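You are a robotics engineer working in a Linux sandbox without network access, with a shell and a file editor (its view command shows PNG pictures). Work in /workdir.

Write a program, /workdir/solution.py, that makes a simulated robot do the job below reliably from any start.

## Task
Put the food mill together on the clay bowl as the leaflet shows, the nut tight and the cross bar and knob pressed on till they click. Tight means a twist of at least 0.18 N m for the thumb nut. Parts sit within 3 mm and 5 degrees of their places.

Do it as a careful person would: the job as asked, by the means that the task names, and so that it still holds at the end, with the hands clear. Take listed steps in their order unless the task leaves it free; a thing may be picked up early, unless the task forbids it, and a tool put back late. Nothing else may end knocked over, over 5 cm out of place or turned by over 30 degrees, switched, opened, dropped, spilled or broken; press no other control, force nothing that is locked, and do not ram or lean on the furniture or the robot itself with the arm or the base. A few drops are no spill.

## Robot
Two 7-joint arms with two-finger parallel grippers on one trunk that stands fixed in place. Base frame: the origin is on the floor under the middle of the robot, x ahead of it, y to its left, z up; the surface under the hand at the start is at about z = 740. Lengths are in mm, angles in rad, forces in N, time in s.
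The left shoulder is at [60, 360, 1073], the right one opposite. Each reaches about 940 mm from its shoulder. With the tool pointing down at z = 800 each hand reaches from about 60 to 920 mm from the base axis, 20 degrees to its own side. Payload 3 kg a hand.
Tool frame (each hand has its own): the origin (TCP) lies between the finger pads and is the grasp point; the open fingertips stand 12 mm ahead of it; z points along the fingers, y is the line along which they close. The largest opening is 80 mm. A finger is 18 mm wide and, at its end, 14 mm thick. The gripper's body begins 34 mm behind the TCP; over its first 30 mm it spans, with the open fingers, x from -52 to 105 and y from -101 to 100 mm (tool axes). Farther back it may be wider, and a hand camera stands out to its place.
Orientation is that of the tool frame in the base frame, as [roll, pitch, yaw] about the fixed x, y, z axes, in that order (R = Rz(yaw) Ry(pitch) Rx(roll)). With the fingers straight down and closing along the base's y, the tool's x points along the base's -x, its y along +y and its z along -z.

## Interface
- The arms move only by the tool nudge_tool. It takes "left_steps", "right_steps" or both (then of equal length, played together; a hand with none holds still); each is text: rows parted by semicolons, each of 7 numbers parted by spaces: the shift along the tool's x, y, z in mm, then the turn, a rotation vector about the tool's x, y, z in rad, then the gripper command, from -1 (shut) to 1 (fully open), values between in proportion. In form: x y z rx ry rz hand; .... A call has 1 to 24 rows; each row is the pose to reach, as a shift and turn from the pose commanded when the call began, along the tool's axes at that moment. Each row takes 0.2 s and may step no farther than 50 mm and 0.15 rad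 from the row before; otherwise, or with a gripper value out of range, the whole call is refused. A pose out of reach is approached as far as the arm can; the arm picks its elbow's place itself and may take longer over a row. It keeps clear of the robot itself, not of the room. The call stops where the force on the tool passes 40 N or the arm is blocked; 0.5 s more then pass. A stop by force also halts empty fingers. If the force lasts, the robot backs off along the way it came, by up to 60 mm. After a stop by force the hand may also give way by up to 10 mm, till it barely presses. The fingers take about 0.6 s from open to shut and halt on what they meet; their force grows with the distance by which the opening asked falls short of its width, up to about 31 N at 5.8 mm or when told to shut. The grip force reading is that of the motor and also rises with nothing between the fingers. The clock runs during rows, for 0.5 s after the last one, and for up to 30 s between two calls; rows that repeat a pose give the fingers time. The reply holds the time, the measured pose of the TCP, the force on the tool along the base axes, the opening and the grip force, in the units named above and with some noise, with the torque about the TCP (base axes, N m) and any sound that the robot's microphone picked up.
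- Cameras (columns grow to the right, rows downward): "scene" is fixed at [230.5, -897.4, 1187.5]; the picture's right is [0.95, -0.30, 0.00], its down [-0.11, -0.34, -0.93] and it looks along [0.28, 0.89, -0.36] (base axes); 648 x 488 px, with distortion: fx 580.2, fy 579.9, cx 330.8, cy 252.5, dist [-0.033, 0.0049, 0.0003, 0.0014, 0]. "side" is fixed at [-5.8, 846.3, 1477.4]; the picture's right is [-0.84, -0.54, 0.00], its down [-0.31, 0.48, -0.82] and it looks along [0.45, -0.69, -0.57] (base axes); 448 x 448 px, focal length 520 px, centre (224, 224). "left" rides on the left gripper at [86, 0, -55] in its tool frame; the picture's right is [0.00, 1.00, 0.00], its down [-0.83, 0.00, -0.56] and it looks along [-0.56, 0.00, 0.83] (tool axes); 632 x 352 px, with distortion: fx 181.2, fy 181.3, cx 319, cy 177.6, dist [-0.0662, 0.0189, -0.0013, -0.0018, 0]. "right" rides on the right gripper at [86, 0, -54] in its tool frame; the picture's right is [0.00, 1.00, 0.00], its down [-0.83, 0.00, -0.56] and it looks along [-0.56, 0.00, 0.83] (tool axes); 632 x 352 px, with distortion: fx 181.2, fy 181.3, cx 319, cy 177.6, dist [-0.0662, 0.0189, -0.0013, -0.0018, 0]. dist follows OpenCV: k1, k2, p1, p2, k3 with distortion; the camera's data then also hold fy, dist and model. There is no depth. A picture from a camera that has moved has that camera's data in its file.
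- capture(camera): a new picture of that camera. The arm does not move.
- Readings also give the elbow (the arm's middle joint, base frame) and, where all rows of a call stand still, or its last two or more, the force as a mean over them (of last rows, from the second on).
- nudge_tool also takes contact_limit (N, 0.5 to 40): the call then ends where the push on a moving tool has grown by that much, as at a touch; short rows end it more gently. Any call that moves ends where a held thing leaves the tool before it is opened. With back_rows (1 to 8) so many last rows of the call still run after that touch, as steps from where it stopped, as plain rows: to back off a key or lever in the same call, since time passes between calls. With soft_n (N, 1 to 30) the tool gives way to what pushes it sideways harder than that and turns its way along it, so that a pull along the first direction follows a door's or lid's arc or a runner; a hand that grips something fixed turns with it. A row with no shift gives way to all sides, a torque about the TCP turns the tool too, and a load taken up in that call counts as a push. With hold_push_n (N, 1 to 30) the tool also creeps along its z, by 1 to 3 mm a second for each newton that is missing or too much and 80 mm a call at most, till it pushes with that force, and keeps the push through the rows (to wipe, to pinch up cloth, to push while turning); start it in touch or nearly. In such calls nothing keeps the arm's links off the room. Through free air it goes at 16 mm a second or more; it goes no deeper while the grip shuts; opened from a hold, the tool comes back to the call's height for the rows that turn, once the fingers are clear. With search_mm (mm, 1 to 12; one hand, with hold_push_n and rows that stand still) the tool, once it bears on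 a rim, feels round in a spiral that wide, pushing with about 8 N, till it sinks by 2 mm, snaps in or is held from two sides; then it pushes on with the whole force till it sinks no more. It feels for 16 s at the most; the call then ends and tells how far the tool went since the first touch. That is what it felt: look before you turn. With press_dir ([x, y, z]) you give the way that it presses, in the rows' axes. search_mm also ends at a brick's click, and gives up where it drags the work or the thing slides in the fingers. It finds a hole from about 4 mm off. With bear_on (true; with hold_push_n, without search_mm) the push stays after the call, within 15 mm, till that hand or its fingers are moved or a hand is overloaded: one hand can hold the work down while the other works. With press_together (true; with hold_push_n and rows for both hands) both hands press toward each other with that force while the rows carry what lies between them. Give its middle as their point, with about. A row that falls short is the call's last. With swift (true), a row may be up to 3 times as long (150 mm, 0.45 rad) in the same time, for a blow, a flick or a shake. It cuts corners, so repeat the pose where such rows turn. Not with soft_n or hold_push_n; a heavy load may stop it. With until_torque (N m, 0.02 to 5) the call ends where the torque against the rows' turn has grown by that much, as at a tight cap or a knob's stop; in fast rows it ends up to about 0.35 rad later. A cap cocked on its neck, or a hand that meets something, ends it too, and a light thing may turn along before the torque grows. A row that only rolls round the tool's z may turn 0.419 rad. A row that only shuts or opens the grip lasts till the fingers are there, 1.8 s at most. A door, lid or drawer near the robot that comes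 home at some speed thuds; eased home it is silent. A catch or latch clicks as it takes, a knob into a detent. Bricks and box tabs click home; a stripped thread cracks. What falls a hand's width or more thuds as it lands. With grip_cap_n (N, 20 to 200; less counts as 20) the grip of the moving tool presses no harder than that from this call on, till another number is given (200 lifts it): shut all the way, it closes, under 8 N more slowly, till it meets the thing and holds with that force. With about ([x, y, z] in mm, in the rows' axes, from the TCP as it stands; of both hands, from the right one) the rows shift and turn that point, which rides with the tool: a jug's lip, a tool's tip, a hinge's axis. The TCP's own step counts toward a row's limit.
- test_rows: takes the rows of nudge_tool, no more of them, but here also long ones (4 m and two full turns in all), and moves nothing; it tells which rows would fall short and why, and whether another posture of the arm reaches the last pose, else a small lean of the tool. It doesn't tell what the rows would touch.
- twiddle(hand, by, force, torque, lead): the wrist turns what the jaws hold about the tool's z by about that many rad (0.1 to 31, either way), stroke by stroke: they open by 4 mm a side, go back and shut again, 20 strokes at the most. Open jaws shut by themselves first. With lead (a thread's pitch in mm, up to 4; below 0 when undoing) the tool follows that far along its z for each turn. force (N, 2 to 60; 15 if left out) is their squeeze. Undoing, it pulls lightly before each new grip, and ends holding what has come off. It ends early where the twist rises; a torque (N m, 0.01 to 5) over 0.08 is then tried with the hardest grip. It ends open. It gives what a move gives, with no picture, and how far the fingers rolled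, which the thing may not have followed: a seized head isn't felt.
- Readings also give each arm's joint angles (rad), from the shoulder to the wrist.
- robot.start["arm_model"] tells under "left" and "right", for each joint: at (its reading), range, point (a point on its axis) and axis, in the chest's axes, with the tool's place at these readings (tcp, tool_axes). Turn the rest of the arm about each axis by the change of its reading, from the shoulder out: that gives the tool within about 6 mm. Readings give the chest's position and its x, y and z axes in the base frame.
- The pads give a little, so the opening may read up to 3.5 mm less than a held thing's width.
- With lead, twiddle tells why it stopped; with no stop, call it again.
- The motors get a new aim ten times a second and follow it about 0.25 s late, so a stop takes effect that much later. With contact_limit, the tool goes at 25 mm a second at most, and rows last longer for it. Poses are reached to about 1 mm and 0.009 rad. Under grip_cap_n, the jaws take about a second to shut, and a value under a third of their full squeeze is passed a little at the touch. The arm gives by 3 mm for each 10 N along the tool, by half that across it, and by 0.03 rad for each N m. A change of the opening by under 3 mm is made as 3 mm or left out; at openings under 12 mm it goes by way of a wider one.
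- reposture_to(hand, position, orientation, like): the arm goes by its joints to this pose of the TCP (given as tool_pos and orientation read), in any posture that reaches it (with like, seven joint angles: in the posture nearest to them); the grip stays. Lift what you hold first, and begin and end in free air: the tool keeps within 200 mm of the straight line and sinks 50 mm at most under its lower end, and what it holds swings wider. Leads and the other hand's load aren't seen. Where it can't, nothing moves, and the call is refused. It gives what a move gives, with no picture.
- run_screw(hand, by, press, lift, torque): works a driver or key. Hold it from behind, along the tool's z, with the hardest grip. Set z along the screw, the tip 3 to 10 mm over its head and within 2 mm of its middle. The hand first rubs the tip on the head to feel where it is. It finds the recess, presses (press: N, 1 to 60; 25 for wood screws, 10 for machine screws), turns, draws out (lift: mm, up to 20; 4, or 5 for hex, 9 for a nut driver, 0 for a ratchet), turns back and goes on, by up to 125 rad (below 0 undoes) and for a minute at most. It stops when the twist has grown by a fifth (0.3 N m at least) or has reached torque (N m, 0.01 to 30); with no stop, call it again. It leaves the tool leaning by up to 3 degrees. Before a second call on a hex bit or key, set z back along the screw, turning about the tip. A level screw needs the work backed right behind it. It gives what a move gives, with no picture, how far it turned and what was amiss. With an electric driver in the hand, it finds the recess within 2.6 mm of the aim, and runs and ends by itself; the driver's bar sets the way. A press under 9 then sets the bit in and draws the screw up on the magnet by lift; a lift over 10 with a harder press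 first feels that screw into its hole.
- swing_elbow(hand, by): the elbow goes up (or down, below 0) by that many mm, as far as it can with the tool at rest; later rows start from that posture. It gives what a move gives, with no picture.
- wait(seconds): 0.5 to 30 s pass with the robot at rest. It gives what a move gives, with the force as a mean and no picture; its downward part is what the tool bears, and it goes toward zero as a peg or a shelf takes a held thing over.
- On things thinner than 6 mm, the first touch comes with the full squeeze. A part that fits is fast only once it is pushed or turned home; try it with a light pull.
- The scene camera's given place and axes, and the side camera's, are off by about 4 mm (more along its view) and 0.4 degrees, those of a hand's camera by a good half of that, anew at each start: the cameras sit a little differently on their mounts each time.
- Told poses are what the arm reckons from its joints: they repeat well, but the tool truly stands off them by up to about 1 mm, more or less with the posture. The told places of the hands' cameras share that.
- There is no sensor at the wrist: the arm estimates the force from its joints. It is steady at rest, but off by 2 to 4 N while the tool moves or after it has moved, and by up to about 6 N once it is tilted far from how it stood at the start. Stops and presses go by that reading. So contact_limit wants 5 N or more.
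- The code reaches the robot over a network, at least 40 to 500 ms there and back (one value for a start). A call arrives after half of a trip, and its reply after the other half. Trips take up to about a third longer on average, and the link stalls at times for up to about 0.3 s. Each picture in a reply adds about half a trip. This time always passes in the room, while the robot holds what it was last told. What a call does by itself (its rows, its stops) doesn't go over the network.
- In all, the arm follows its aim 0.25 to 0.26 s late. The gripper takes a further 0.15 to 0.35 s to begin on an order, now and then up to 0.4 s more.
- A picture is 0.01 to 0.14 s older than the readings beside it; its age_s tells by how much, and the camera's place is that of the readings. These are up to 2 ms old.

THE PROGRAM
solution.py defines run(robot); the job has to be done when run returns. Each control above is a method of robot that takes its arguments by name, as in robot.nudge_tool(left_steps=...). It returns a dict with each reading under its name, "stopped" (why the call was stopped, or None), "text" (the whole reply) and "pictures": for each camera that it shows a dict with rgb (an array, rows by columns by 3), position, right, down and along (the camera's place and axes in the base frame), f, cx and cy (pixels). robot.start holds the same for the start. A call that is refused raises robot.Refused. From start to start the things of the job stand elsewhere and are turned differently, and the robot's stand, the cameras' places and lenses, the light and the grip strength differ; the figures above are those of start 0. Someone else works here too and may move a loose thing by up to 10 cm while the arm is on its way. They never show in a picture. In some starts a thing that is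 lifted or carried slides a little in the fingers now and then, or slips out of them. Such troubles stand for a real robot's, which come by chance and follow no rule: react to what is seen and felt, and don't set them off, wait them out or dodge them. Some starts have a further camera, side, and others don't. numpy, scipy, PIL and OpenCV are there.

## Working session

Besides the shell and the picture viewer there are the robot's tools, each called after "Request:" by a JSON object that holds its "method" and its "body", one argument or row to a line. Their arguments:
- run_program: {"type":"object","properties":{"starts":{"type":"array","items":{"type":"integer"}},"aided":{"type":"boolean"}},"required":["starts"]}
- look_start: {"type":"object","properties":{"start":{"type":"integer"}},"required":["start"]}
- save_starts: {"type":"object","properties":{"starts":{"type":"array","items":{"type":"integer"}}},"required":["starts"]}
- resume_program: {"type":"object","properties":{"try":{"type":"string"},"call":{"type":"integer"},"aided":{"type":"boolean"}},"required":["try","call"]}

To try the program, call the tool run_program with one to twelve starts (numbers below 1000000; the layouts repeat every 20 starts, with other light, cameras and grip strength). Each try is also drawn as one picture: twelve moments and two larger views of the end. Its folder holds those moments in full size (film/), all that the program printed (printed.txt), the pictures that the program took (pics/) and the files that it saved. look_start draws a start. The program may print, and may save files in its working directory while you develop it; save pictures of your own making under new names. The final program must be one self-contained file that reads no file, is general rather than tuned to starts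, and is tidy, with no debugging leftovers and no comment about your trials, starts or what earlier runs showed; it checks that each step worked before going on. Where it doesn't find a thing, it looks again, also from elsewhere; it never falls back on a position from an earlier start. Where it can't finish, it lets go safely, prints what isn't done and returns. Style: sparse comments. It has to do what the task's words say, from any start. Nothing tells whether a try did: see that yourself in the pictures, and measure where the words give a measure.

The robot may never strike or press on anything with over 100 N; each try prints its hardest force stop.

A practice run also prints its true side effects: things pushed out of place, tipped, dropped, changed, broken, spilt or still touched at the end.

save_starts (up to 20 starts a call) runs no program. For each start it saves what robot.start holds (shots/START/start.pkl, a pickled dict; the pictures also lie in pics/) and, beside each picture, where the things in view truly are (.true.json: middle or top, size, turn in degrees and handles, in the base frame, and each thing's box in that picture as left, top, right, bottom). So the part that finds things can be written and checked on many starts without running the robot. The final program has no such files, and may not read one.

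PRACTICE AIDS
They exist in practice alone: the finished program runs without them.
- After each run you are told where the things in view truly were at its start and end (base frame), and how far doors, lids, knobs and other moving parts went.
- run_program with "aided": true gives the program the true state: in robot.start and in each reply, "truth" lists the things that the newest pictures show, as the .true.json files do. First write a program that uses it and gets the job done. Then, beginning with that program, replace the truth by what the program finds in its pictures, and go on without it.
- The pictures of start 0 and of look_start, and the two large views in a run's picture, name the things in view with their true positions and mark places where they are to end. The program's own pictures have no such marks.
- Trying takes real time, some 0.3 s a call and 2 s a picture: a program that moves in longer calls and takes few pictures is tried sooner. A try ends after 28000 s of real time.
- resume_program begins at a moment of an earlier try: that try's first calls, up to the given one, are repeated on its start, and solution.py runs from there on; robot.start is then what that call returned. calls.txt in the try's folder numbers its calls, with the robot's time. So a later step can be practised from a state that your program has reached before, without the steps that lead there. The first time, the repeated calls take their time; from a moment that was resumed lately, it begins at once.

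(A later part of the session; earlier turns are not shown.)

```bash
cd /workdir && cat src/f_plan.py src/g_scene.py src/g_screw.py
```

```text
# ---------------------------------------------------------------- grips and clearance

LEANS = (0, 0.2, -0.2, 0.45, -0.45, 0.6, -0.6, 0.72, -0.72, -0.84, -1.02)


class Grip:
    """The hand's pose in a thing's frame. A relay grip, like a very slanting one, only serves to bring the thing
    from one place and posture on the table to another.

    Where the hand has no room, it lets go by drop above the seat, or with the thing aslant on the table.
    """

    def __init__(self, pose, width, bother, relay=None, drop=0.0, aslant=0.0, play=13):
        self.pose, self.width, self.bother, self.drop, self.aslant = pose, width, bother, drop, aslant
        self.takes, self.leaves = relay or (STANDING, STANDING)
        self.final = relay is None and pose.R[2, 2] < -0.7
        self.opening = max(width, 11) + play


class Part:
    """A thing's grips, and its seat in its base's frame.

    It may first touch at lead above the seat, has gone in at leeway, and is tried at so many taps round its aim.
    """

    def __init__(self, kind, grips, base, seat, lead, leeway, taps=16, clicks=False):
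        self.kind, self.grips, self.base, self.seat = kind, grips, base, upright(seat)
        self.lead, self.leeway, self.taps, self.clicks = lead, leeway, taps, clicks

    def release(self, grip, goal):
        """The part's pose at the moment when it is let go."""
        if not on_table(goal):
            return goal.raised(grip.drop)
        pose = goal.moved(spin=grip.aslant * unit(np.cross(UP, goal.R @ grip.pose.R[:, 2])))
        return pose.raised(TABLE - self.kind.lowest(pose))


def on_table(pose):
    return pose.p[2] < TABLE + 45


def round_yaws():
    return np.linspace(0, 2 * math.pi, ROUND, endpoint=False)


def lean_bother(pitch):
    return 8 * pitch ** 2 + 2 * abs(pitch)


def stem_grips(width, z, drop=0.0, drop_per_lean=0.0):
    grips = []
    for yaw, pitch in itertools.product(round_yaws(), LEANS):
        fall = drop + drop_per_lean * abs(pitch)
        relay = None if fall < 40 else (STANDING, STANDING)
        grips.append(Grip(hand_pose((0, 0, z + 5 * pitch ** 2), yaw, pitch), width, lean_bother(pitch), relay, fall))
    return grips


def tipping_grips(kind, posture, width, aslant, places, x=0.0):
    """Slanting grips that turn a fallen thing into the next better posture."""
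    return [Grip(backed(hand_pose((x, 0, z), heading(rest.R[2]) + flip, pitch), back), width, 0,
                 (posture, posture - 1), aslant=aslant)
            for rest in (kind.rests[LYING], *kind.leans) for flip in (0, math.pi) for z, back, pitch in places]


def lying_grips(kind, width, z):
    """Grips from above, across the thing or end to end, that get it out of a corner."""
    rest, length, grips = kind.rests[LYING], 2 * kind.middle[2], []
    holds = [(rest((0, 0, z)), 0, width)] + [(rest(kind.middle), math.pi / 2, length)] * (kind is not PADDLE)
    for (place, skew, span), flip, pitch in itertools.product(holds, (0, math.pi), LEANS):
        hand = hand_pose((*place[:2], TABLE + 13.5 + 6 * abs(pitch)), heading(rest.R[:, 2]) + skew + flip, pitch)
        grips += [Grip(rest.inv @ hand.raised(lift), span, lean_bother(pitch) + skew + lift / 2, (LYING, LYING),
                       play=play) for lift, play in ((0, 13), (4, 7))]
    return grips


def flat_grips(width, places, relay=None):
    return [Grip(hand_pose((x, 0, z + 6 * abs(pitch)), yaw, pitch), width, bother + lean_bother(pitch), relay)
            for x, z, bother in places for yaw in (0, math.pi) for pitch in LEANS]


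def bar_grips():
    return (flat_grips(24, [(0, 8.5, 0), (0, 13, 1), (22, 13, 3), (-22, 13, 3)])
            + flat_grips(24, [(x, 12.5, abs(x) / 20) for x in (-85, -55, 55, 85)], (STANDING, STANDING)))


def crank_grips():
    by_pin = [Grip(hand_pose((CRANK_PIN, 0, 22 + 2 * abs(pitch)), side * math.pi / 2 + skew, pitch), 8,
                   2 + 2 * abs(pitch) + abs(skew), (STANDING, STANDING))
              for side in (-1, 1) for skew in (0, -0.3, 0.3) for pitch in LEANS]
    on_edge = [Grip(backed(hand_pose((x, 0, 3.75), yaw, 0, side * math.pi / 2), 4.5), 7.5, 0, (LYING, LYING))
               for x in (28, 42) for yaw in (0, math.pi) for side in (-1, 1)]
    upside_down = [Grip(hand_pose((CRANK_PIN, 0, 0), yaw, math.pi + pitch), 17, lean_bother(pitch), (INVERTED,) * 2)
                   for yaw in (0, math.pi) for pitch in LEANS[:5]]
    return (flat_grips(18, [(26, 13.5, 0), (36, 13.5, 0.2), (46, 13.5, 0.6), (30, 15.5, 1)]) + by_pin + on_edge
            + tipping_grips(CRANK, LYING, 8, 0.45, [(20, 7, -1.15), (19.5, 8.8, 0.8)], CRANK_PIN) + upside_down)


def wall_grips():
    bearings = np.radians([*range(30, 151, 15), 210, 225, 240, 300, 315, 330])
    return [Grip(hand_pose(78.2 * level(a) + 57 * UP, a + side * math.pi / 2, 0, side * WALL_LEAN), 3.8,
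                 abs(math.cos(a))) for a in bearings for side in (-1, 1)]


def paddle_grips():
    return (stem_grips(12, 64) + lying_grips(PADDLE, 12, 70)
            + tipping_grips(PADDLE, LYING, 12, 0.45, [(70, 4, -1.45), (70, 4, 1.3)]))


def spring_grips():
    return (stem_grips(19.4, 22, 20, 30) + lying_grips(SPRING, 19.4, 18)
            + tipping_grips(SPRING, LYING, 19.4, 0.2, [(20, 6, -1.1), (24, 6, -1.2), (24, 8, 0.8)]))


def nut_grips():
    return (stem_grips(25.4, 14) + lying_grips(NUT, 25.4, 9.5)
            + tipping_grips(NUT, LYING, 25.4, 0.3, [(14, 4, -1.1), (14, 5, 0.8)])
            + tipping_grips(NUT, INVERTED, 25.4, 0.3, [(-1, 0, -2.67), (-2, 0, 2.37)]))


def knob_grips():
    return (stem_grips(31, 28) + lying_grips(KNOB, 31, 28)
            + tipping_grips(KNOB, LYING, 31, 0, [(28, 3, -0.95), (28, 3, 0.6)])
            + tipping_grips(KNOB, INVERTED, 23.5, 0.5, [(5, 0, -2.6), (5, 0, 2.35)]))


PARTS = {part.kind: part for part in (
    Part(HOPPER, wall_grips(), BOWL, (0, 0, 51), 16, 8, taps=1),
    Part(SIEVE, stem_grips(12, 17.5, 18, 120), HOPPER, (0, 0, 3), 24, 22, taps=1),
    Part(PADDLE, paddle_grips(), SIEVE, (0, 0, 3), 20, 6),
    Part(SPRING, spring_grips(), PADDLE, (0, 0, 28), 66, 24, taps=7),
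    Part(BAR, bar_grips(), HOPPER, (0, 0, 70), 30, 4, clicks=True),
    Part(CRANK, crank_grips(), PADDLE, (0, 0, 74), 20, 3.5),
    Part(NUT, nut_grips(), PADDLE, (0, 0, 88), 6, 2.2),
    Part(KNOB, knob_grips(), CRANK, (CRANK_PIN, 0, 8), 20, 9, clicks=True))}
MILL_BY_BAR = Part(BAR, flat_grips(24, [(-55, 13.5, 0), (55, 13.5, 0)]), HOPPER, (0, 0, 70), 0, 0)


def box_gap(points, low, high):
    return math.sqrt((np.maximum(np.maximum(low - points, points - high), 0) ** 2).sum(1).min(initial=1e6))


def clearance(arm, tool, opening, cloud):
    """How far the fingertips, and the rest of the hand and the forearm, stay from the cloud and the table."""
    half = opening / 2
    boxes = np.array([((-9.5, half, -6), (9.5, half + 14, 10)), ((-10.5, half + 7, -34), (10.5, half + 27, -9)),
                      ((-26, 0, -100), (26, 102, -34)), ((-52, 0, -85), (-26, 25, -42)),
                      ((26, 0, -105), (80, 8, -66)), ((-50, 0, -250), (70, 90, -102))])
    elbow, wrist, _ = arm.skeleton(tool)
    balls = [(tool((93, 0, -66)), 20)] + [(wrist + way * unit(elbow - wrist), 66) for way in (0, 90, 180)]
    points = tool.inv(cloud)
    points = points[(np.abs(points[:, :2]) < 150).all(1) & (points[:, 2] < 60)]
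    points[:, 1] = np.abs(points[:, 1])
    up = tool.R[2] * (1, -np.sign(tool.R[2, 1]), 1)
    gaps = [min(box_gap(points, *span), tool.p[2] + (span * up).min(0).sum() - TABLE) for span in boxes]
    for centre, radius in balls:
        near = cloud[cloud[:, 2] > centre[2] - radius - 50]
        gaps.append(min(box_gap(near, centre, centre), centre[2] - TABLE) - radius)
    return min(gaps[:2]), min(gaps[2:])


def strain(arm, tool, opening, cloud):
    """How awkward the pose is: infinite where it is out of reach or too close to anything."""
    ease = min(arm.skeleton(pose)[2] for pose in (tool, tool.raised(70)))
    if ease < 0 or tool.R[2, 2] > -0.3:
        return math.inf
    tips = body = math.inf
    for pose in (tool, *(backed(tool, 45).raised(above) for above in (0, 45, 90))):
        tips, body = np.minimum((tips, body), clearance(arm, pose, opening, cloud))
        if tips < 1 or body < 4:
            return math.inf
    return 25 / (ease + 8) + 2 / min(tips, 5) + 15 / min(body, 40) + (1 + tool.R[2, 2])


def holding_poses(shaft, towards):
    """The hand that forks the crank's pin, and the one that turns the nut, for the paddle at shaft."""
    fork = hand_pose(shaft + 72 * level(towards) + 99 * UP, towards + math.pi, 1.05)
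    return fork, hand_pose(shaft + 101.5 * UP, towards)


# ---------------------------------------------------------------- the scene

THINGS = (BOWL, HOPPER, BOARD, LEAFLET, BAR, SIEVE, PADDLE, KNOB, NUT, CRANK, SPRING)


def sure_rating(kind, pose):
    """The rating from which a thing counts as found. The blades of a fallen paddle hardly show."""
    return 0.38 if kind is PADDLE and pose and kind.posture(pose) == LYING else 0.52


def twins(kind, pose):
    """Poses that look the same as this one, as far as its grips don't cover them."""
    if kind.posture(pose) == INVERTED and kind.turns == ROUND:
        return [pose @ upright((0, 0, 0), yaw) for yaw in round_yaws()]
    reverse = flipped(pose, 2 * kind.middle[2])
    return [pose, reverse] if kind is SPRING and kind.posture(pose) == LYING else [pose]


def alike(kind, pose, reference):
    """Of the poses that look the same as this one, the nearest to the reference."""
    pose = max(twins(kind, pose), key=lambda twin: twin.R[:, 2] @ reference.R[:, 2])
    twist = (pose.inv @ reference).yaw
    return pose @ upright((0, 0, 0), twist - (kind.turns < ROUND) * wrap(twist, 2 * math.pi / kind.turns))


def by_collar(pose, views):
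    """The nut fits almost as well end for end, so its collar is looked for on the face that shows."""
    reverse = fit(NUT.shape, flipped(pose, 17), views, (2, 2, 2, 0.05, 0.05, 0.05))[1]
    shown, hidden = sorted((pose, reverse), key=lambda twin: sum(twin.inv(view.pose.p)[2] for view in views))
    support, _ = fit(NUT_COLLAR, shown, views, (0.5, 0.5, 0.5, 0.01, 0.01, 0.01), [(NUT.shape, shown)], (2, 1.5))
    note("collar", NUT, support, shown is pose)  # dev
    return shown if support > (0.28 if shown is reverse and NUT.posture(pose) == LYING else 0.15) else hidden


def measure_hold(kind, held, views):
    """The thing's pose in the tool's frame, and its support. Where it has slid, it has done so downward."""
    down = views[-1].tool.R.T @ -UP
    plumb = Pose(R=turn([0, -math.atan2(down[0], down[2]), 0]))
    views, held = [view.from_tool(plumb) for view in views], plumb @ held
    spin, roll = 0.05 if kind is PADDLE else 0.02, 0.01 if kind in (BAR, CRANK) else 0.05
    snug = fit(kind.shape, held, views, (0.5, 0.4, 0.5, 0.01, 0.02, spin), reaches=(4, 3, 2, 2, 1.5))
    size = np.linalg.norm(held(kind.bulk), axis=1).max()
    slack = (2 if kind is HOPPER else 0.15, 0.5, 4, roll, 0.1, spin)
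    starts = [Pose((0, 0, z), turn([a * min(2 * roll, 10 / size), b * min(0.2, 12 / size), 0])) @ held
              for z in (0, 4, 8, 12) for a in (0, -1, 1) for b in (0, -1, 1)]
    rough = sorted((fit(kind.shape, start, views[-1:], slack, reaches=(8, 6, 4, 3, 2)) for start in starts), key=first)
    slid = max((fit(kind.shape, pose, views, slack, reaches=(3, 2, 1.5)) for _, pose in rough[-6:]), key=first)
    note("hold", kind, held, snug, slid)  # dev
    support, pose = slid if slid[0] > snug[0] + 0.04 else snug
    return support, plumb.inv @ pose


def fit_hopper(guess, views, others):
    """The hopper's rings fit in any yaw, and the rim's two edges are easily confused: both take a search."""
    def by_marks(yaw):
        start = rings @ upright((0, 0, 0), yaw)
        support, found = fit(HOPPER_MARKS, start, views, (0, 0, 0, 0, 0, 0.03), others, (3, 2))
        return support + 0.3 * standout("green", found(HOPPER.patch[::7]), views) - 0.05 * abs(yaw), found

    rings = fit(HOPPER.shape, guess, views, (5, 5, 1, 0.004, 0.004, 0), others)[1]
    for span in (0.3, math.pi):
        rating, pose = max(map(by_marks, np.arange(-span, span, 0.03)), key=first)
        if rating > 0.42:
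            break
    starts = [pose] + [pose.moved(4 * level(a)) for a in round_yaws()[::4]]
    return max((fit(HOPPER.shape, start, views, (5, 5, 1, 0.004, 0.004, 0.03), others) for start in starts), key=first)


class Scene:
    """Where the things were last seen or may be, which of them belong to the mill by now, and which are fast on it."""

    def __init__(self):
        self.poses, self.hunches, self.mill, self.fast = {}, {}, [], set()
        self.table, self.hopper_yaw, self.dragged = None, 0.0, np.zeros(3)

    @property
    def out_of_place(self):
        return norm(self.dragged) > 20

    def mill_moved(self, shift):
        return {kind: self.poses[kind].moved(shift) for kind in self.mill}

    def within_table(self, point):
        return cv2.pointPolygonTest(self.table, (float(point[0]), float(point[1])), True)

    def cloud(self, near=None, without=(), poses=None):
        poses = {**self.poses, **(poses or {})}
        points = np.vstack([np.zeros((0, 3))] + [pose(k.bulk) for k, pose in poses.items() if k not in without])
        return points if near is None else points[np.linalg.norm(points[:, :2] - near[:2], axis=1) < 420]

    def loose_top(self, carried):
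        """The top of the tallest thing that someone may have moved meanwhile."""
        return self.cloud(without=(LEAFLET, carried, *self.mill))[:, 2].max(initial=TABLE + 20)

    def others(self, kind):
        return [(other.shape, self.poses[other]) for other in self.mill if other is not kind]

    def over_bowl(self, pose):
        return BOWL in self.poses and norm((pose.p - self.poses[BOWL].p)[:2]) < 100 and pose.p[2] > TABLE + 45

    def seats(self, part):
        """The poses in which the part is in its place; none before its turn has come."""
        kind, order = part.kind, list(PARTS)
        if not set(order[:order.index(kind)]) <= set(self.mill):
            return []
        place = (self.poses[part.base] @ part.seat).p
        yaw = self.hopper_yaw if kind is HOPPER else self.poses[HOPPER].yaw
        if kind is BAR:
            place[:2] = (place[:2] + self.poses[PADDLE].p[:2]) / 2
        if kind is CRANK:
            yaw += wrap(self.poses[PADDLE].yaw - yaw, math.pi / 2)
        return [upright(place, yaw + 2 * math.pi * k / kind.turns) for k in range(kind.turns)]

    def seat_like(self, part, pose):
        return min(self.seats(part), key=lambda seat: seat.apart(pose)[1])

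    def search(self, kind, chart, known):
        allowed = chart.cover(self.table, 4)
        for other in known:
            similar = other.colour == kind.colour or (kind is SPRING and other is not BOARD)
            if other is not kind and other not in self.mill[1:] and (similar or other in (BOWL, HOPPER, LEAFLET)):
                allowed &= ~chart.cover(self.poses[other](other.bulk * (0.8 if other is BOWL else 1)), 4)
        rating, pose = find(kind, chart, allowed, self.poses.get(BOARD), self.poses.get(kind))
        note("search", kind, rating, pose)  # dev
        return rating >= sure_rating(kind, pose), pose

    def survey(self, views):
        if self.mill:
            with contextlib.suppress(Trouble):
                self.spot_mill(nearest_views(views, self.poses[HOPPER].p))
        chart = Chart(views, (150, -700), (1150, 800))
        if self.table is None:
            self.table = cv2.convexHull(np.float32(chart.places(np.argwhere(chart.table_top()))))[:, 0]
        known, self.hunches = list(self.mill), {}
        for kind in (kind for kind in THINGS if kind not in self.mill):
            sure, pose = self.search(kind, chart, known)
            if sure:
                self.poses[kind] = pose
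                known.append(kind)
            else:
                self.hunches[kind] = pose
        self.poses = {kind: self.poses[kind] for kind in known}

    def spot(self, kind, views):
        """Looks for a loose thing round its last place. The newest view has to show it, too."""
        middle = self.poses[kind](kind.middle)[:2]
        sure, pose = self.search(kind, Chart(views, middle - 160, middle + 160), self.poses)
        if not sure:
            return False
        if kind is SPRING:
            pose = fit(kind.shape, pose, views, (3, 3, 0.1, 0.003, 0.003, 0.1))[1]
        self.poses[kind] = by_collar(pose, views) if kind is NUT else pose
        return judge(kind, pose, views[-1:], np.zeros(6), reaches=(2,))[0] > 0.7 * sure_rating(kind, pose)

    def spot_mill(self, views):
        """Measures the hopper on the bowl, and takes the parts in it along."""
        last, others = self.poses[HOPPER], self.others(HOPPER)
        fits = [fit_hopper(last, views, others)]
        if fits[0][0] < 0.33:
            chart = Chart(views, last.p[:2] - 160, last.p[:2] + 160)
            guesses = chart.search(HOPPER, upright(last.p * UP), np.ones(chart.size, bool))
            fits += [fit_hopper(guess, views, others) for _, guess in guesses]
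        support, pose = max(fits, key=first)
        note("mill", HOPPER, support, pose)  # dev
        if support < 0.25:
            raise Trouble("the mill is not where it was")
        shift = upright(pose.p, pose.yaw) @ last.inv
        for kind in self.mill:
            if kind is not BOWL or norm(pose.p - last.p) > 15:
                self.poses[kind] = shift @ self.poses[kind]

    def refine(self, kind, views):
        """Measures a part of the mill that has some play and may have turned."""
        def from_yaw(start, yaw):
            support, found = fit(kind.shape, start @ upright((0, 0, 0), yaw), views,
                                 (0.7, 0.7, 0.3, 0.003, 0.003, 0.05), self.others(kind), (4, 3, 2, 2, 1.5))
            return support - 0.15 * abs(yaw), found

        _, pose = max((from_yaw(self.poses[kind], 0.035 * k) for k in range(-9, 10)), key=first)
        support, pose = from_yaw(pose, 0)
        note("refine", kind, support, pose)  # dev
        if support > 0.25:
            self.poses[kind] = pose

    def paddle_off_centre(self, views):
        """The way from the paddle's shaft to the hopper's middle."""
        self.refine(PADDLE, views)
        return (self.poses[HOPPER].p - self.poses[PADDLE].p) * (1, 1, 0)

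    def crank_twist(self, views):
        """The angle between the crank's square hole and the shaft's square."""
        self.spot_mill(views)
        for kind in (PADDLE, CRANK):
            self.refine(kind, views)
        return abs(wrap(self.poses[CRANK].yaw - self.poses[PADDLE].yaw, math.pi / 2))

    def knob_off_line(self, views):
        """The way from the knob to its place over the cross bar."""
        self.refine(CRANK, views)
        crank, pin = self.poses[CRANK], PARTS[KNOB].seat.p
        self.poses[KNOB] = upright(crank(pin), self.poses[KNOB].yaw)
        return (upright(crank.p, self.poses[HOPPER].yaw)(pin) - crank(pin)) * (1, 1, 0)

    def mill_off_centre(self, views):
        """The way from the hopper's middle to the bowl's. The silhouette tells the rim's outer edge from its inner."""
        hopper = self.poses[HOPPER]
        slack, others = (5, 5, 0.3, 0.003, 0.003, 0.01), [(HOPPER.shape, hopper)]
        pose = upright(hopper.p - PARTS[HOPPER].seat.p)
        pose = fit(BOWL_SILHOUETTE, pose, [view.silhouettes() for view in views], slack, others, (10, 8, 6, 4, 3, 2))[1]
        support, pose = fit(BOWL_RIM, pose, views, slack, others, (2, 1.5, 1.5))
        note("bowl", BOWL, support, pose, pose.p - hopper.p)  # dev
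        if support < 0.2:
            raise Trouble("the bowl does not show under the hopper")
        self.poses[BOWL] = pose
        return (pose.p - hopper.p) * (1, 1, 0)

    def inspect(self, part, views):
        """Tells whether the part shows in its place: True, False where it sits askew, None where it doesn't show.

        The sieve, steel in steel, shows by hiding the bowl's clay.
        """
        kind = part.kind
        if kind is not HOPPER:
            self.spot_mill(views)
        seat = self.seat_like(part, self.poses[kind]).raised(-6 * (kind is NUT and kind in self.fast))
        fits = [fit(kind.shape, seat.raised(lift), views, (2, 2, 2, 0.03, 0.03, 0.1), self.others(kind))
                for lift in ((0,) if kind is SPRING else (0, -6, 7, 14))]
        support, pose = max(fits, key=lambda found: found[0] - 0.004 * abs(found[1].p[2] - seat.p[2]))
        if kind is SIEVE:
            rating = support - 2 * np.mean([view.share("clay", pose(0.75 * kind.patch)) for view in views])
        else:
            rating = support + standout(kind.colour, pose(kind.patch), views)
        note("inspect", kind, support, rating, seat, pose)  # dev
        if rating < (0.57 if kind is SPRING else 0.33):
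            return None
        if kind is SPRING:
            pose = seat
        off = pose.p - seat.p
        sunk = -8 if kind is NUT else -4
        sits = norm(off[:2]) < (11 if kind is HOPPER else 4.5) and sunk < off[2] < 4 and pose.tilt < 0.07
        sits = bool(sits and (kind is not BAR or pose.apart(seat)[1] < 0.08))
        self.poses[kind] = upright((*pose.p[:2], seat.p[2]), pose.yaw) if sits else pose
        return sits


# ---------------------------------------------------------------- screwing the nut on

STROKE, BACK_ROLL, SHAFT_PLAY = 0.73, 0.35, 0.1
SNUG, CLAMPING, TIGHT = 0.15, 0.22, 0.28


class Screwing:
    """The holder has the crank's pin between its fingers, and the turner works the nut stroke by stroke."""

    def __init__(self, holder, turner, wrench, outward):
        self.holder, self.turner, self.wrench, self.outward = holder, turner, wrench, outward
        self.strokes, self.unloaded = 0, 0.0

    def bearing(self):
        """The twist on the nut shows in the force of the pin on the holder."""
        return self.holder.reading("force") @ np.cross(self.outward, UP) * CRANK_PIN / 1000

    def swing(self, angle):
        self.turner.roll_to(self.wrench.raised(-min(0.2 * self.strokes, 1.5)).moved(spin=angle * UP))

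    def take(self, angle, squeeze=200):
        self.strokes += 1
        if self.strokes > 65:
            raise Trouble("the nut does not get tight")
        self.swing(angle)
        self.unloaded = self.bearing()
        self.turner.jaws(SHUT, grip_cap_n=squeeze)
        if self.turner.gap < 20:
            raise Trouble("the nut is not on its stud")

    def turn(self, steps, enough):
        """Turns the nut on by a stroke, or till it resists enough. Tells the greatest twist."""
        twists = []
        for _ in range(steps):
            stopped = self.turner.roll(2 * STROKE / steps, until_torque=0.6)
            twists.append(self.bearing() - self.unloaded)
            if stopped or twists[-1] > enough:
                break
        note("stroke", self.strokes, twists, self.holder.gap)  # dev
        return max(twists)

    def push(self, way):
        for arm, sign in ((self.turner, 1), (self.holder, -1)):
            arm.nudge([arm.aim.moved(sign * way * self.outward)])

    def ease(self, strokes):
        for _ in range(strokes):
            self.take(-STROKE)
            self.turner.roll(-2 * STROKE, until_torque=0.6)
            self.turner.jaws(33)

    def run_down(self):
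        twist = 0
        while twist < SNUG:
            self.take(STROKE, squeeze=20)
            twist = self.turn(2, SNUG)
            self.turner.jaws(33)

    def square_crank(self):
        """The nut has dragged the shaft to the end of its play in the crank, so it is eased and run down anew.

        A roll back takes the shaft to the other end, a short one on to the middle, and a push wedges it there.
        """
        self.ease(2)
        self.holder.jaws(SHUT, grip_cap_n=20)
        twist = 0
        while twist < CLAMPING:
            self.take(STROKE - BACK_ROLL)
            self.turner.roll(-BACK_ROLL - SHAFT_PLAY)
            self.turner.roll(SHAFT_PLAY)
            self.push(4)
            twist = self.turn(6, CLAMPING)
            self.push(-4)
            self.turner.jaws(33)
        self.holder.jaws(13)

    def pull_tight(self):
        """The nut counts as tight once it has resisted several strokes running: one bite may ease off again.

        The mill creeps under the load, and a swing of the barely open fingers round the nut brings it back.
        """
        twists = [0.0]
        while min(twists[-3:]) < TIGHT and min(twists[-5:]) < CLAMPING:
            self.swing(-STROKE)
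            self.take(STROKE)
            twists.append(self.turn(8, TIGHT))
            self.turner.jaws(28)
```

```bash
cd /workdir && sed -n 1,400p src/h_job.py
```

```text
# ---------------------------------------------------------------- the job

Option = collections.namedtuple("Option", "cost arm tool grip goal")
SURVEY = ((380, 110, 0), (680, 130, 0), (760, 430, 0), (600, 470, -1.2))
SECOND_SURVEY = ((450, 0, 0.6), (620, 20, -0.6), (700, 290, 0.6), (420, 330, -0.7))
OVER_CRANK = ((-32, 75), (32, 75), (0, 65))
TAPS = [r * level(2 * math.pi * k / count) for r, count in ((0, 1), (1.2, 6), (0, 1), (2.3, 8)) for k in range(count)]


class Job:
    def __init__(self, robot):
        readings = dict(robot.start)
        self.arms = [Arm(robot, name, readings) for name in ("left", "right")]
        self.scene = Scene()
        self.tried, self.regrips = [], collections.Counter()
        self.twists, self.aligned, self.centred = [], False, False

    # ---- getting about

    def fits_through(self, arm, tool, cloud, margin):
        gaps = list(clearance(arm, tool, arm.gap, cloud))
        if arm.load:
            bulk, pose = arm.load.kind.bulk, tool @ arm.held
            gaps += [box_gap(pose.inv(cloud), bulk.min(0), bulk.max(0)), pose(bulk)[:, 2].min() - TABLE]
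        return min(gaps) > margin

    def obstacles(self, arm, near=None):
        return self.scene.cloud(near, [arm.load.kind] if arm.load else [])

    def travel(self, arm, goal, pause=0):
        """Goes over whatever lies between, and carries no higher than it has to."""
        if not arm.load:
            arm.lift_elbow()
        start, cloud, pace = arm.aim, self.obstacles(arm), 24.0 if arm.load else 40.0
        far = norm((goal.p - start.p)[:2]) > 110 or start.apart(goal)[1] > 0.5
        floor = min(start.p[2], goal.p[2])
        if far and arm.load:
            hang = start.p[2] - (start @ arm.held)(arm.load.kind.bulk)[:, 2].min()
            floor = max(floor, self.scene.loose_top(arm.load.kind) + 12 + hang)
        elif far:
            floor = max(floor, TABLE + 125 if LEAFLET in self.scene.poses else 1075)
        path, needs = [start] + arm.swing(start, goal.at_height(start.p[2]), pace), []
        for pose in path:
            near = cloud[np.linalg.norm(cloud[:, :2] - pose.p[:2], axis=1) < 420]
            z = max(floor, near[:, 2].max(initial=0) + 120)
            while z > floor and self.fits_through(arm, pose.at_height(max(z - 12, floor)), near, 20 if far else 9):
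                z = max(z - 12, floor)
            needs.append(min(z, 1120))
        needs[0], needs[-1] = max(needs[0], start.p[2] * (not far)), max(needs[-1], goal.p[2])
        heights = [min(max(needs[:k + 2]), max(needs[max(k - 1, 0):])) for k in range(len(path))]
        stations = [start] + [pose.at_height(z) for pose, z in zip(path, heights)] + [goal]
        arm.follow([pose for a, b in zip(stations, stations[1:]) if max(a.apart(b)) > 1e-3
                    for pose in straight(a, b, pace + 1)] + [goal] * pause or [goal])

    def park(self, arm):
        try:
            if not arm.parked:
                self.travel(arm, arm.rest)
        except OutOfReach:
            arm.unwind(arm.aim.at_height(arm.rest.p[2]))
            self.travel(arm, arm.rest)

    def make_way(self, arm):
        for other in self.arms:
            if other is not arm:
                self.park(other)

    def look_from(self, arm, tool, offsets):
        """Views from beside and above the tool pose, each drawn in and raised as far as it takes."""
        self.make_way(arm)
        views, cloud = [], self.obstacles(arm, tool.p)
        for aside, above in offsets:
            pose = tool.moved(aside * unit(tool.R[:, 1] * (1, 1, 0)) + above * UP)
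            for _ in range(20):
                if arm.skeleton(pose)[2] < 0 and norm((pose.p - arm.shoulder)[:2]) > 500:
                    pose = pose.moved(8 * unit((arm.shoulder - pose.p) * (1, 1, 0)))
            while pose.p[2] < 1100 and not self.fits_through(arm, pose, cloud, 12):
                pose = pose.raised(10)
            with contextlib.suppress(OutOfReach):
                self.travel(arm, pose, pause=2)
            views.append(arm.look())
        return views

    def survey(self, stations=SURVEY):
        views = []
        for arm in self.arms:
            self.make_way(arm)
            arm.opening, shots = WIDE, []
            for x, y, yaw in stations:
                with contextlib.suppress(OutOfReach):
                    self.travel(arm, hand_pose((x, y * arm.side, 1075), yaw * arm.side, -0.17), pause=2)
                shots.append(arm.shot())
            self.park(arm)
            shots.append(arm.shot())
            if arm.mount is MOUNT:
                arm.calibrate(shots)
            views += [arm.view(*shot) for shot in shots]
        self.scene.survey(views)

    def look_closer(self, arm, kind, guess):
        """The mill hides what lies close behind it, so there a hand that can face it does the looking."""
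        scene, place = self.scene, vec(*guess(kind.middle)[:2], TABLE)
        above = hand_pose(place, heading(guess.p - arm.shoulder), -0.17)
        if scene.mill and norm(inward := (scene.poses[BOWL].p - place) * (1, 1, 0)) < 170:
            facing = [hand_pose(place - 50 * unit(inward), heading(inward) + skew, -0.17) for skew in (0, -0.5, 0.5)]
            above, arm = max(itertools.product(facing, self.arms),
                             key=lambda pair: min(pair[1].skeleton(pair[0].raised(190))[2], 40))
        scene.poses[kind] = guess
        if not scene.spot(kind, self.look_from(arm, above, ((-90, 190), (90, 190), (0, 150)))):
            del scene.poses[kind]

    def require(self, *kinds):
        """Looks for things whose place isn't known: where they seem to be, all over the table, and round the mill."""
        scene, surveys = self.scene, [SURVEY, SECOND_SURVEY]
        nooks = [upright(scene.poses[BOWL].p + 100 * level(a)) for a in round_yaws()[::5] if scene.mill]
        while missing := next((kind for kind in kinds if kind not in scene.poses), None):
            if hunch := scene.hunches.pop(missing, None):
                self.look_closer(self.nearest_arm(hunch.p), missing, hunch)
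            elif surveys:
                self.survey(surveys.pop(0))
            elif nooks:
                scene.hunches[missing] = nooks.pop()
            else:
                raise Trouble(f"the {missing.name} was not found")

    # ---- planning

    def takings(self, part, start, poses=None):
        """Ways to grip the part where it lies, the easiest first."""
        kind, options = part.kind, []
        cloud = self.scene.cloud(start.p, poses={**(poses or {}), kind: start})
        grips = [grip for grip in part.grips if grip.takes == kind.posture(start)]
        for arm, pose, grip in itertools.product(self.arms, twins(kind, start), grips):
            tool = pose @ grip.pose
            cost = grip.bother + strain(arm, tool, grip.opening, cloud)
            if cost < math.inf:
                cost += 1.5 * sum(np.all(np.less(tool.apart(other), (30, 0.4))) for other in self.tried)
                options.append(Option(cost, arm, tool, grip, None))
        return sorted(options, key=first)

    def placings(self, part, takings, goals, poses=None):
        """Those of the takings that can bring the part to one of the goals, the easiest first."""
        if not goals:
            return takings
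        takings = [taking for taking in takings if taking.grip.leaves == part.kind.posture(goals[0])
                   and (taking.grip.final or on_table(goals[0]))]
        cloud, costs, options = self.scene.cloud(goals[0].p, [part.kind], poses), {}, []

        def rated(arm, grip, goal):
            tool = (part.release(grip, goal) @ grip.pose).raised(3)
            key = (arm.name, grip.opening, *np.round([*tool.p, *30 * tool.R.ravel()]))
            if key not in costs:
                costs[key] = strain(arm, tool, grip.opening, cloud)
            return costs[key], goal

        for taking in takings:
            cost, goal = min((rated(taking.arm, taking.grip, goal) for goal in goals), key=first)
            if cost < math.inf:
                options.append(taking._replace(cost=taking.cost + cost, goal=goal))
        return sorted(options, key=first)

    def free_places(self, kind, posture, near):
        """For a few spots of bare table, the poses in which the thing has room there. Handy spots come first."""
        scene = self.scene
        mill = [seat(HOPPER.bulk) - scene.dragged for seat in scene.seats(PARTS[HOPPER])]
        fallen = [pose.p[:2] for other, pose in scene.poses.items() if other is not kind and other.posture(pose)]
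        cloud = np.vstack([scene.cloud(without=[kind]), *mill])[::3]
        tree, rest = KDTree(cloud[:, :2]), kind.rest_like(scene.poses[kind], posture)
        outline, rated, chosen = rest(kind.bulk[::3]), [], []
        for spot in itertools.product(range(300, 900, 35), range(-560, 561, 35)):
            room = (np.linalg.norm(cloud[:, :2] - spot, axis=1) - 0.7 * np.minimum(cloud[:, 2] - TABLE, 100)).min()
            reach = max(norm(arm.shoulder[:2] - spot) for arm in self.arms)
            if room > 25 and scene.within_table(spot) > 70 and all(math.dist(spot, p) > 170 for p in fallen):
                rated.append((max(reach - 700, 0) - min(room, 110) + 0.1 * norm(near[:2] - spot), spot))
        for _, spot in sorted(rated):
            if len(chosen) < 6 and all(math.dist(spot, other) > 100 for other in chosen):
                spins = [upright((*spot, 0), yaw) for yaw in round_yaws()]
                places = [spin @ rest for spin in spins if tree.query(spin(outline)[:, :2])[0].min() > 20]
                if places:
                    chosen.append(spot)
                    yield places

    def first_in_reach(self, part, options):
        for option in sorted(options, key=first)[:60:3]:
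            _, arm, tool, grip, goal = option
            self.make_way(arm)
            end = tool if goal is None else part.release(grip, goal) @ grip.pose
            over_tool, over_end = backed(tool, 45).raised(65), backed(end, 45).raised(35)
            if arm.reaches(over_tool, tool, over_tool, over_end, end):
                return option
        return None

    def relays(self, part, takings, posture):
        """Ways to put the part on the table in that posture, at places from which there is a way on."""
        kind, relays = part.kind, []
        any_yaw = kind.turns == ROUND and posture == STANDING
        for places in self.free_places(kind, posture, self.scene.poses[kind].p):
            for goals in [places] if any_yaw else [[place] for place in places[::2]]:
                if there := self.placings(part, takings, goals)[:6]:
                    stood = [upright((*there[0].goal.p[:2], TABLE), yaw) for yaw in round_yaws()]
                    onward = self.placings(part, self.takings(part, there[0].goal),
                                           self.scene.seats(part) if posture == STANDING else stood)
                    relays += [option._replace(cost=option.cost + best.cost) for option in there for best in onward[:1]]
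            if len(relays) > 10:
                break
        note("relays", kind, posture, [(round(o[0], 1), o[1].name) for o in sorted(relays, key=first)[:2]])  # dev
        return relays

    def plan(self, part):
        """A way straight to the part's seat, else to a better place or posture on the table, else to the other hand."""
        takings, seats = self.takings(part, self.scene.poses[part.kind]), self.scene.seats(part)
        direct = self.placings(part, takings, seats) if seats and not self.scene.out_of_place else []
        note("options", part.kind, len(takings), [(round(o[0], 1), o[1].name) for o in direct[:2]])  # dev
        choice = self.first_in_reach(part, [option for option in direct if option.cost < 8])
        for posture in sorted({taking.grip.leaves for taking in takings}):
            choice = choice or self.first_in_reach(
                part, takings if posture == INVERTED else direct + self.relays(part, takings, posture))
        if not choice:
            raise Trouble(f"there is no way to take the {part.kind.name}")
        return choice

    def teams(self, shaft, towards, cloud):
        """The arms that could hold the crank and turn the nut, the easiest pair first."""
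        fork, wrench = holding_poses(shaft, towards)
        teams = []
        for holder, turner in itertools.permutations(self.arms):
            cost = strain(holder, fork, 30, cloud) + strain(holder, backed(fork, 50), 30, cloud)
            cost += max(strain(turner, wrench.moved(spin=k * STROKE * UP), 36, cloud) for k in (-1, 1))
            cost += abs(wrap(heading(holder.shoulder - shaft) - towards)) ** 2
            cost += 4 * max(0, math.cos(heading(turner.shoulder - shaft) - towards))
            if cost < math.inf:
                teams.append((cost, holder, turner))
        return sorted(teams, key=first)

    def choose_hopper_yaw(self):
        """The crank has to point at an arm that can hold it, and the handle must not bar the way to the parts."""
        scene, rated = self.scene, []
        seat, takings = (scene.poses[BOWL] @ PARTS[HOPPER].seat).p, self.takings(PARTS[HOPPER], scene.poses[HOPPER])
        for yaw in round_yaws():
            mill = {HOPPER: upright(seat, yaw)}
            teams = self.teams(seat + 6 * UP, yaw, scene.cloud(seat, [k for k in PARTS if k is not HOPPER], mill))
            if not teams:
                continue
            cost, bulk = teams[0][0], mill[HOPPER](HOPPER.bulk[::4])
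            for kind in (k for k in PARTS if k is not HOPPER and k in scene.poses):
                points = scene.poses[kind](kind.bulk[::4])
                apart = np.linalg.norm(points[:, None, :2] - bulk[:, :2], axis=2).min()
                if apart < 130:
                    taking = self.takings(PARTS[kind], scene.poses[kind], mill)
                    cost += min(taking[0].cost if taking else 20, 20) - 1.5 + 30 * (apart < 8)
            placing = self.placings(PARTS[HOPPER], takings, list(mill.values()))
            rated.append((cost + min(placing[0].cost if placing else 8, 8), yaw, teams[0][1]))
        note("yaws", [(round(c, 1), round(math.degrees(y))) for c, y, _ in sorted(rated, key=first)[:4]])  # dev
        for _, yaw, holder in sorted(rated, key=first):
            fork = holding_poses(seat + 6 * UP, yaw)[0]
            if holder.reaches(backed(fork, 50).raised(60), backed(fork, 50), fork):
                return yaw
        raise Trouble("no arm could hold the crank")

    def barred_part(self):
        """A part that a hand can take now, but hardly when its turn comes and the mill stands in the way."""
        scene = self.scene
        mill = {BOWL: upright(scene.poses[BOWL].p, scene.hopper_yaw)}
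        for kind, part in PARTS.items():
            start = scene.poses.get(kind)
            if start:
                now, later = (np.mean(([o.cost for o in self.takings(part, start, poses)] + [20] * 5)[:5])
                              for poses in ({}, mill))
                if later > max(now + 2, 7):
                    return part
            mill[kind] = mill[part.base] @ part.seat
        return None

    def blocker(self, part):
        """The loose part without which a hand would have room to take this one."""
        poses = self.scene.poses
        for kind in (kind for kind in PARTS if kind in poses and kind not in (part.kind, *self.scene.mill)):
            if self.takings(part, poses[part.kind], {kind: Pose()}):
                return PARTS[kind]
        return None

    def draggings(self, shift):
        """Grips on the hopper's wall by which the mill can be slid that way, the straightest first."""
        hopper, options = self.scene.poses[HOPPER], []
        cloud = self.scene.cloud(hopper.p, poses=self.scene.mill_moved(shift))
        for taking in self.takings(PARTS[HOPPER], hopper):
            along = unit((taking.tool.p - hopper.p) * (1, 1, 0)) @ unit(shift)
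            cost = strain(taking.arm, taking.tool.moved(shift), taking.grip.opening, cloud) - along - 12 * abs(along)
            if cost < math.inf and abs(along) > 0.7:
                options.append(taking._replace(cost=taking.cost + cost + 13))
        return sorted(options, key=first)

    def way_off(self, part):
        """A short way for the mill, over bare table, after which a hand has room to take the part."""
        scene, start, rated = self.scene, self.scene.poses[part.kind], []
        if scene.mill and not scene.over_bowl(start):
            bowl, bulk = scene.poses[BOWL].p, scene.cloud(without=set(THINGS) - set(scene.mill))[::3]
            others, away = KDTree(scene.cloud(without=(part.kind, *scene.mill))), heading(bowl - start.p)
            for way, skew in itertools.product((50, 80, 110), np.linspace(-1.2, 1.2, 7)):
                shift = way * level(away + skew)
                room = min(others.query(bulk + share * shift)[0].min() for share in (0.33, 0.67, 1))
                if room > 8 and scene.within_table(bowl + shift) > 100:
                    steps = self.draggings(shift), self.takings(part, start, scene.mill_moved(shift))
                    if all(steps):
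                        rated.append((way / 30 + sum(options[0].cost for options in steps), shift))
        note("ways off", part.kind, sorted(rated, key=first)[:3])  # dev
        if not rated:
            raise Trouble(f"there is no room to take the {part.kind.name}")
        return min(rated, key=first)[1]

    # ---- taking and placing

    def approach(self, part):
        """Brings a hand over the part, and tells how to take it from where it lies now."""
        kind, scene = part.kind, self.scene
        for _ in range(5):
            self.require(BOWL, kind)
            option = self.plan(part)
            arm, expected = option.arm, scene.poses[kind]
            arm.opening = option.grip.opening
            self.tried.append(option.tool)
            if not any(scene.spot(kind, self.look_from(arm, option.tool, offsets))
                       for offsets in (((-35, 85), (35, 85), (0, 45)), ((40, 170), (-40, 150)))):
                del scene.poses[kind]
                continue
            seen = alike(kind, scene.poses[kind], expected)
            tool = seen @ expected.inv @ option.tool
            shift, angle = seen.apart(expected)
            if shift < 15 and angle < 0.25 and strain(arm, tool, arm.opening, scene.cloud(tool.p)) < math.inf:
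                return option._replace(tool=tool)
        raise Trouble(f"the {kind.name} is not where a hand can take it")

    def grasp(self, kind, arm, tool, grip, squeeze=200):
        if norm(arm.aim.p - backed(tool, 45).p) > 10:
            self.travel(arm, backed(tool, 45))
        arm.settle(backed(tool, 30))
        note("grasp", kind, tool)  # dev
        if arm.feel(tool, tool.R[:, 2], 3.5, 7) > 3:
            raise Trouble(f"something is in the way to the {kind.name}")
        arm.grip, arm.held = grip, Pose(arm.pose.inv(tool.p) * (1, 0, 1)) @ grip.pose.inv
        arm.jaws(SHUT, grip_cap_n=squeeze)
        if not max(grip.width - 4, 1.5) < arm.gap < grip.width + 3:
            raise Trouble(f"the fingers missed the {kind.name}")

    def lift(self, arm):
        """Lifts the load. From under something that hangs over it, it is drawn out sideways first."""
        start, pose = arm.aim, arm.aim @ arm.held
        load, cloud = pose(arm.load.kind.bulk[::2]), self.obstacles(arm, start.p)
        cloud = cloud[cloud[:, 2] > load[:, 2].min() + 3]
        tree = KDTree(cloud)

        def room(shift):
            steps = [shift / 2 + 8 * UP] + [shift + z * UP for z in range(16, 150, 8)]
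            gaps = [min(tree.query(load + step, distance_upper_bound=8)[0].min() - 4,
                        *clearance(arm, start.moved(step), arm.gap, cloud)) for step in steps]
            return min(*gaps, 3) - 0.02 * norm(shift)

        if on_table(pose) and room(0 * UP) < 0.5:
            shift = max((way * level(a) for way in (0, 15, 30, 50, 75) for a in round_yaws()[::2]), key=room)
            note("lift", arm.load.kind, shift, room(0 * UP), room(shift))  # dev
            arm.move(start.moved(shift + 16 * UP), 5)
        arm.move(arm.aim.raised(25), 6)

    def check_load(self, arm, views):
        """Measures how the part sits in the fingers, and tells whether it sits well."""
        if arm.load.kind is SPRING:
            return True
        support, held = measure_hold(arm.load.kind, arm.held, views)
        if support > 0.33:
            arm.held = held
        return support > 0.33 and held.apart(arm.grip.pose.inv)[1] < 0.13

    def let_go(self, arm, pose):
        self.scene.poses[arm.load.kind] = pose
        arm.jaws(arm.grip.opening)
        arm.move(backed(arm.aim, 45), 12)

    def set_down(self, arm, goal):
        pose = arm.load.release(arm.grip, goal)
        self.check_load(arm, self.look_from(arm, pose @ arm.held.inv, ((0, 35),)))
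        tool = pose @ arm.held.inv
        arm.move(tool.raised(16), 10)
        arm.feel(tool.raised(-4), -UP, 1.8, 6)
        self.let_go(arm, goal)

    def line_up(self, arm, goal):
        """Measures the held part and its seat, and brings the one over the other."""
        part, kind, scene = arm.load, arm.load.kind, self.scene
        top = scene.cloud(without=set(THINGS) - {BOWL, *scene.mill})[:, 2].max()
        hover, side = max(part.lead, top - goal.p[2]) + 18, np.sign(arm.held.p[1])
        asides = (0, 65 * side, 130 * side) if kind is HOPPER else (-32, 32, 0)
        views = self.look_from(arm, goal @ arm.held.inv, [(aside, hover + 8 * (aside != 0)) for aside in asides])
        if not self.check_load(arm, views) and self.regrips[kind] < 2:
            self.regrips[kind] += 1
            raise Trouble(f"the {kind.name} has shifted in the fingers")
        views = [view.without((view.tool @ arm.held)(kind.bulk)) for view in views]
        if kind is not HOPPER:
            scene.spot_mill(views)
```

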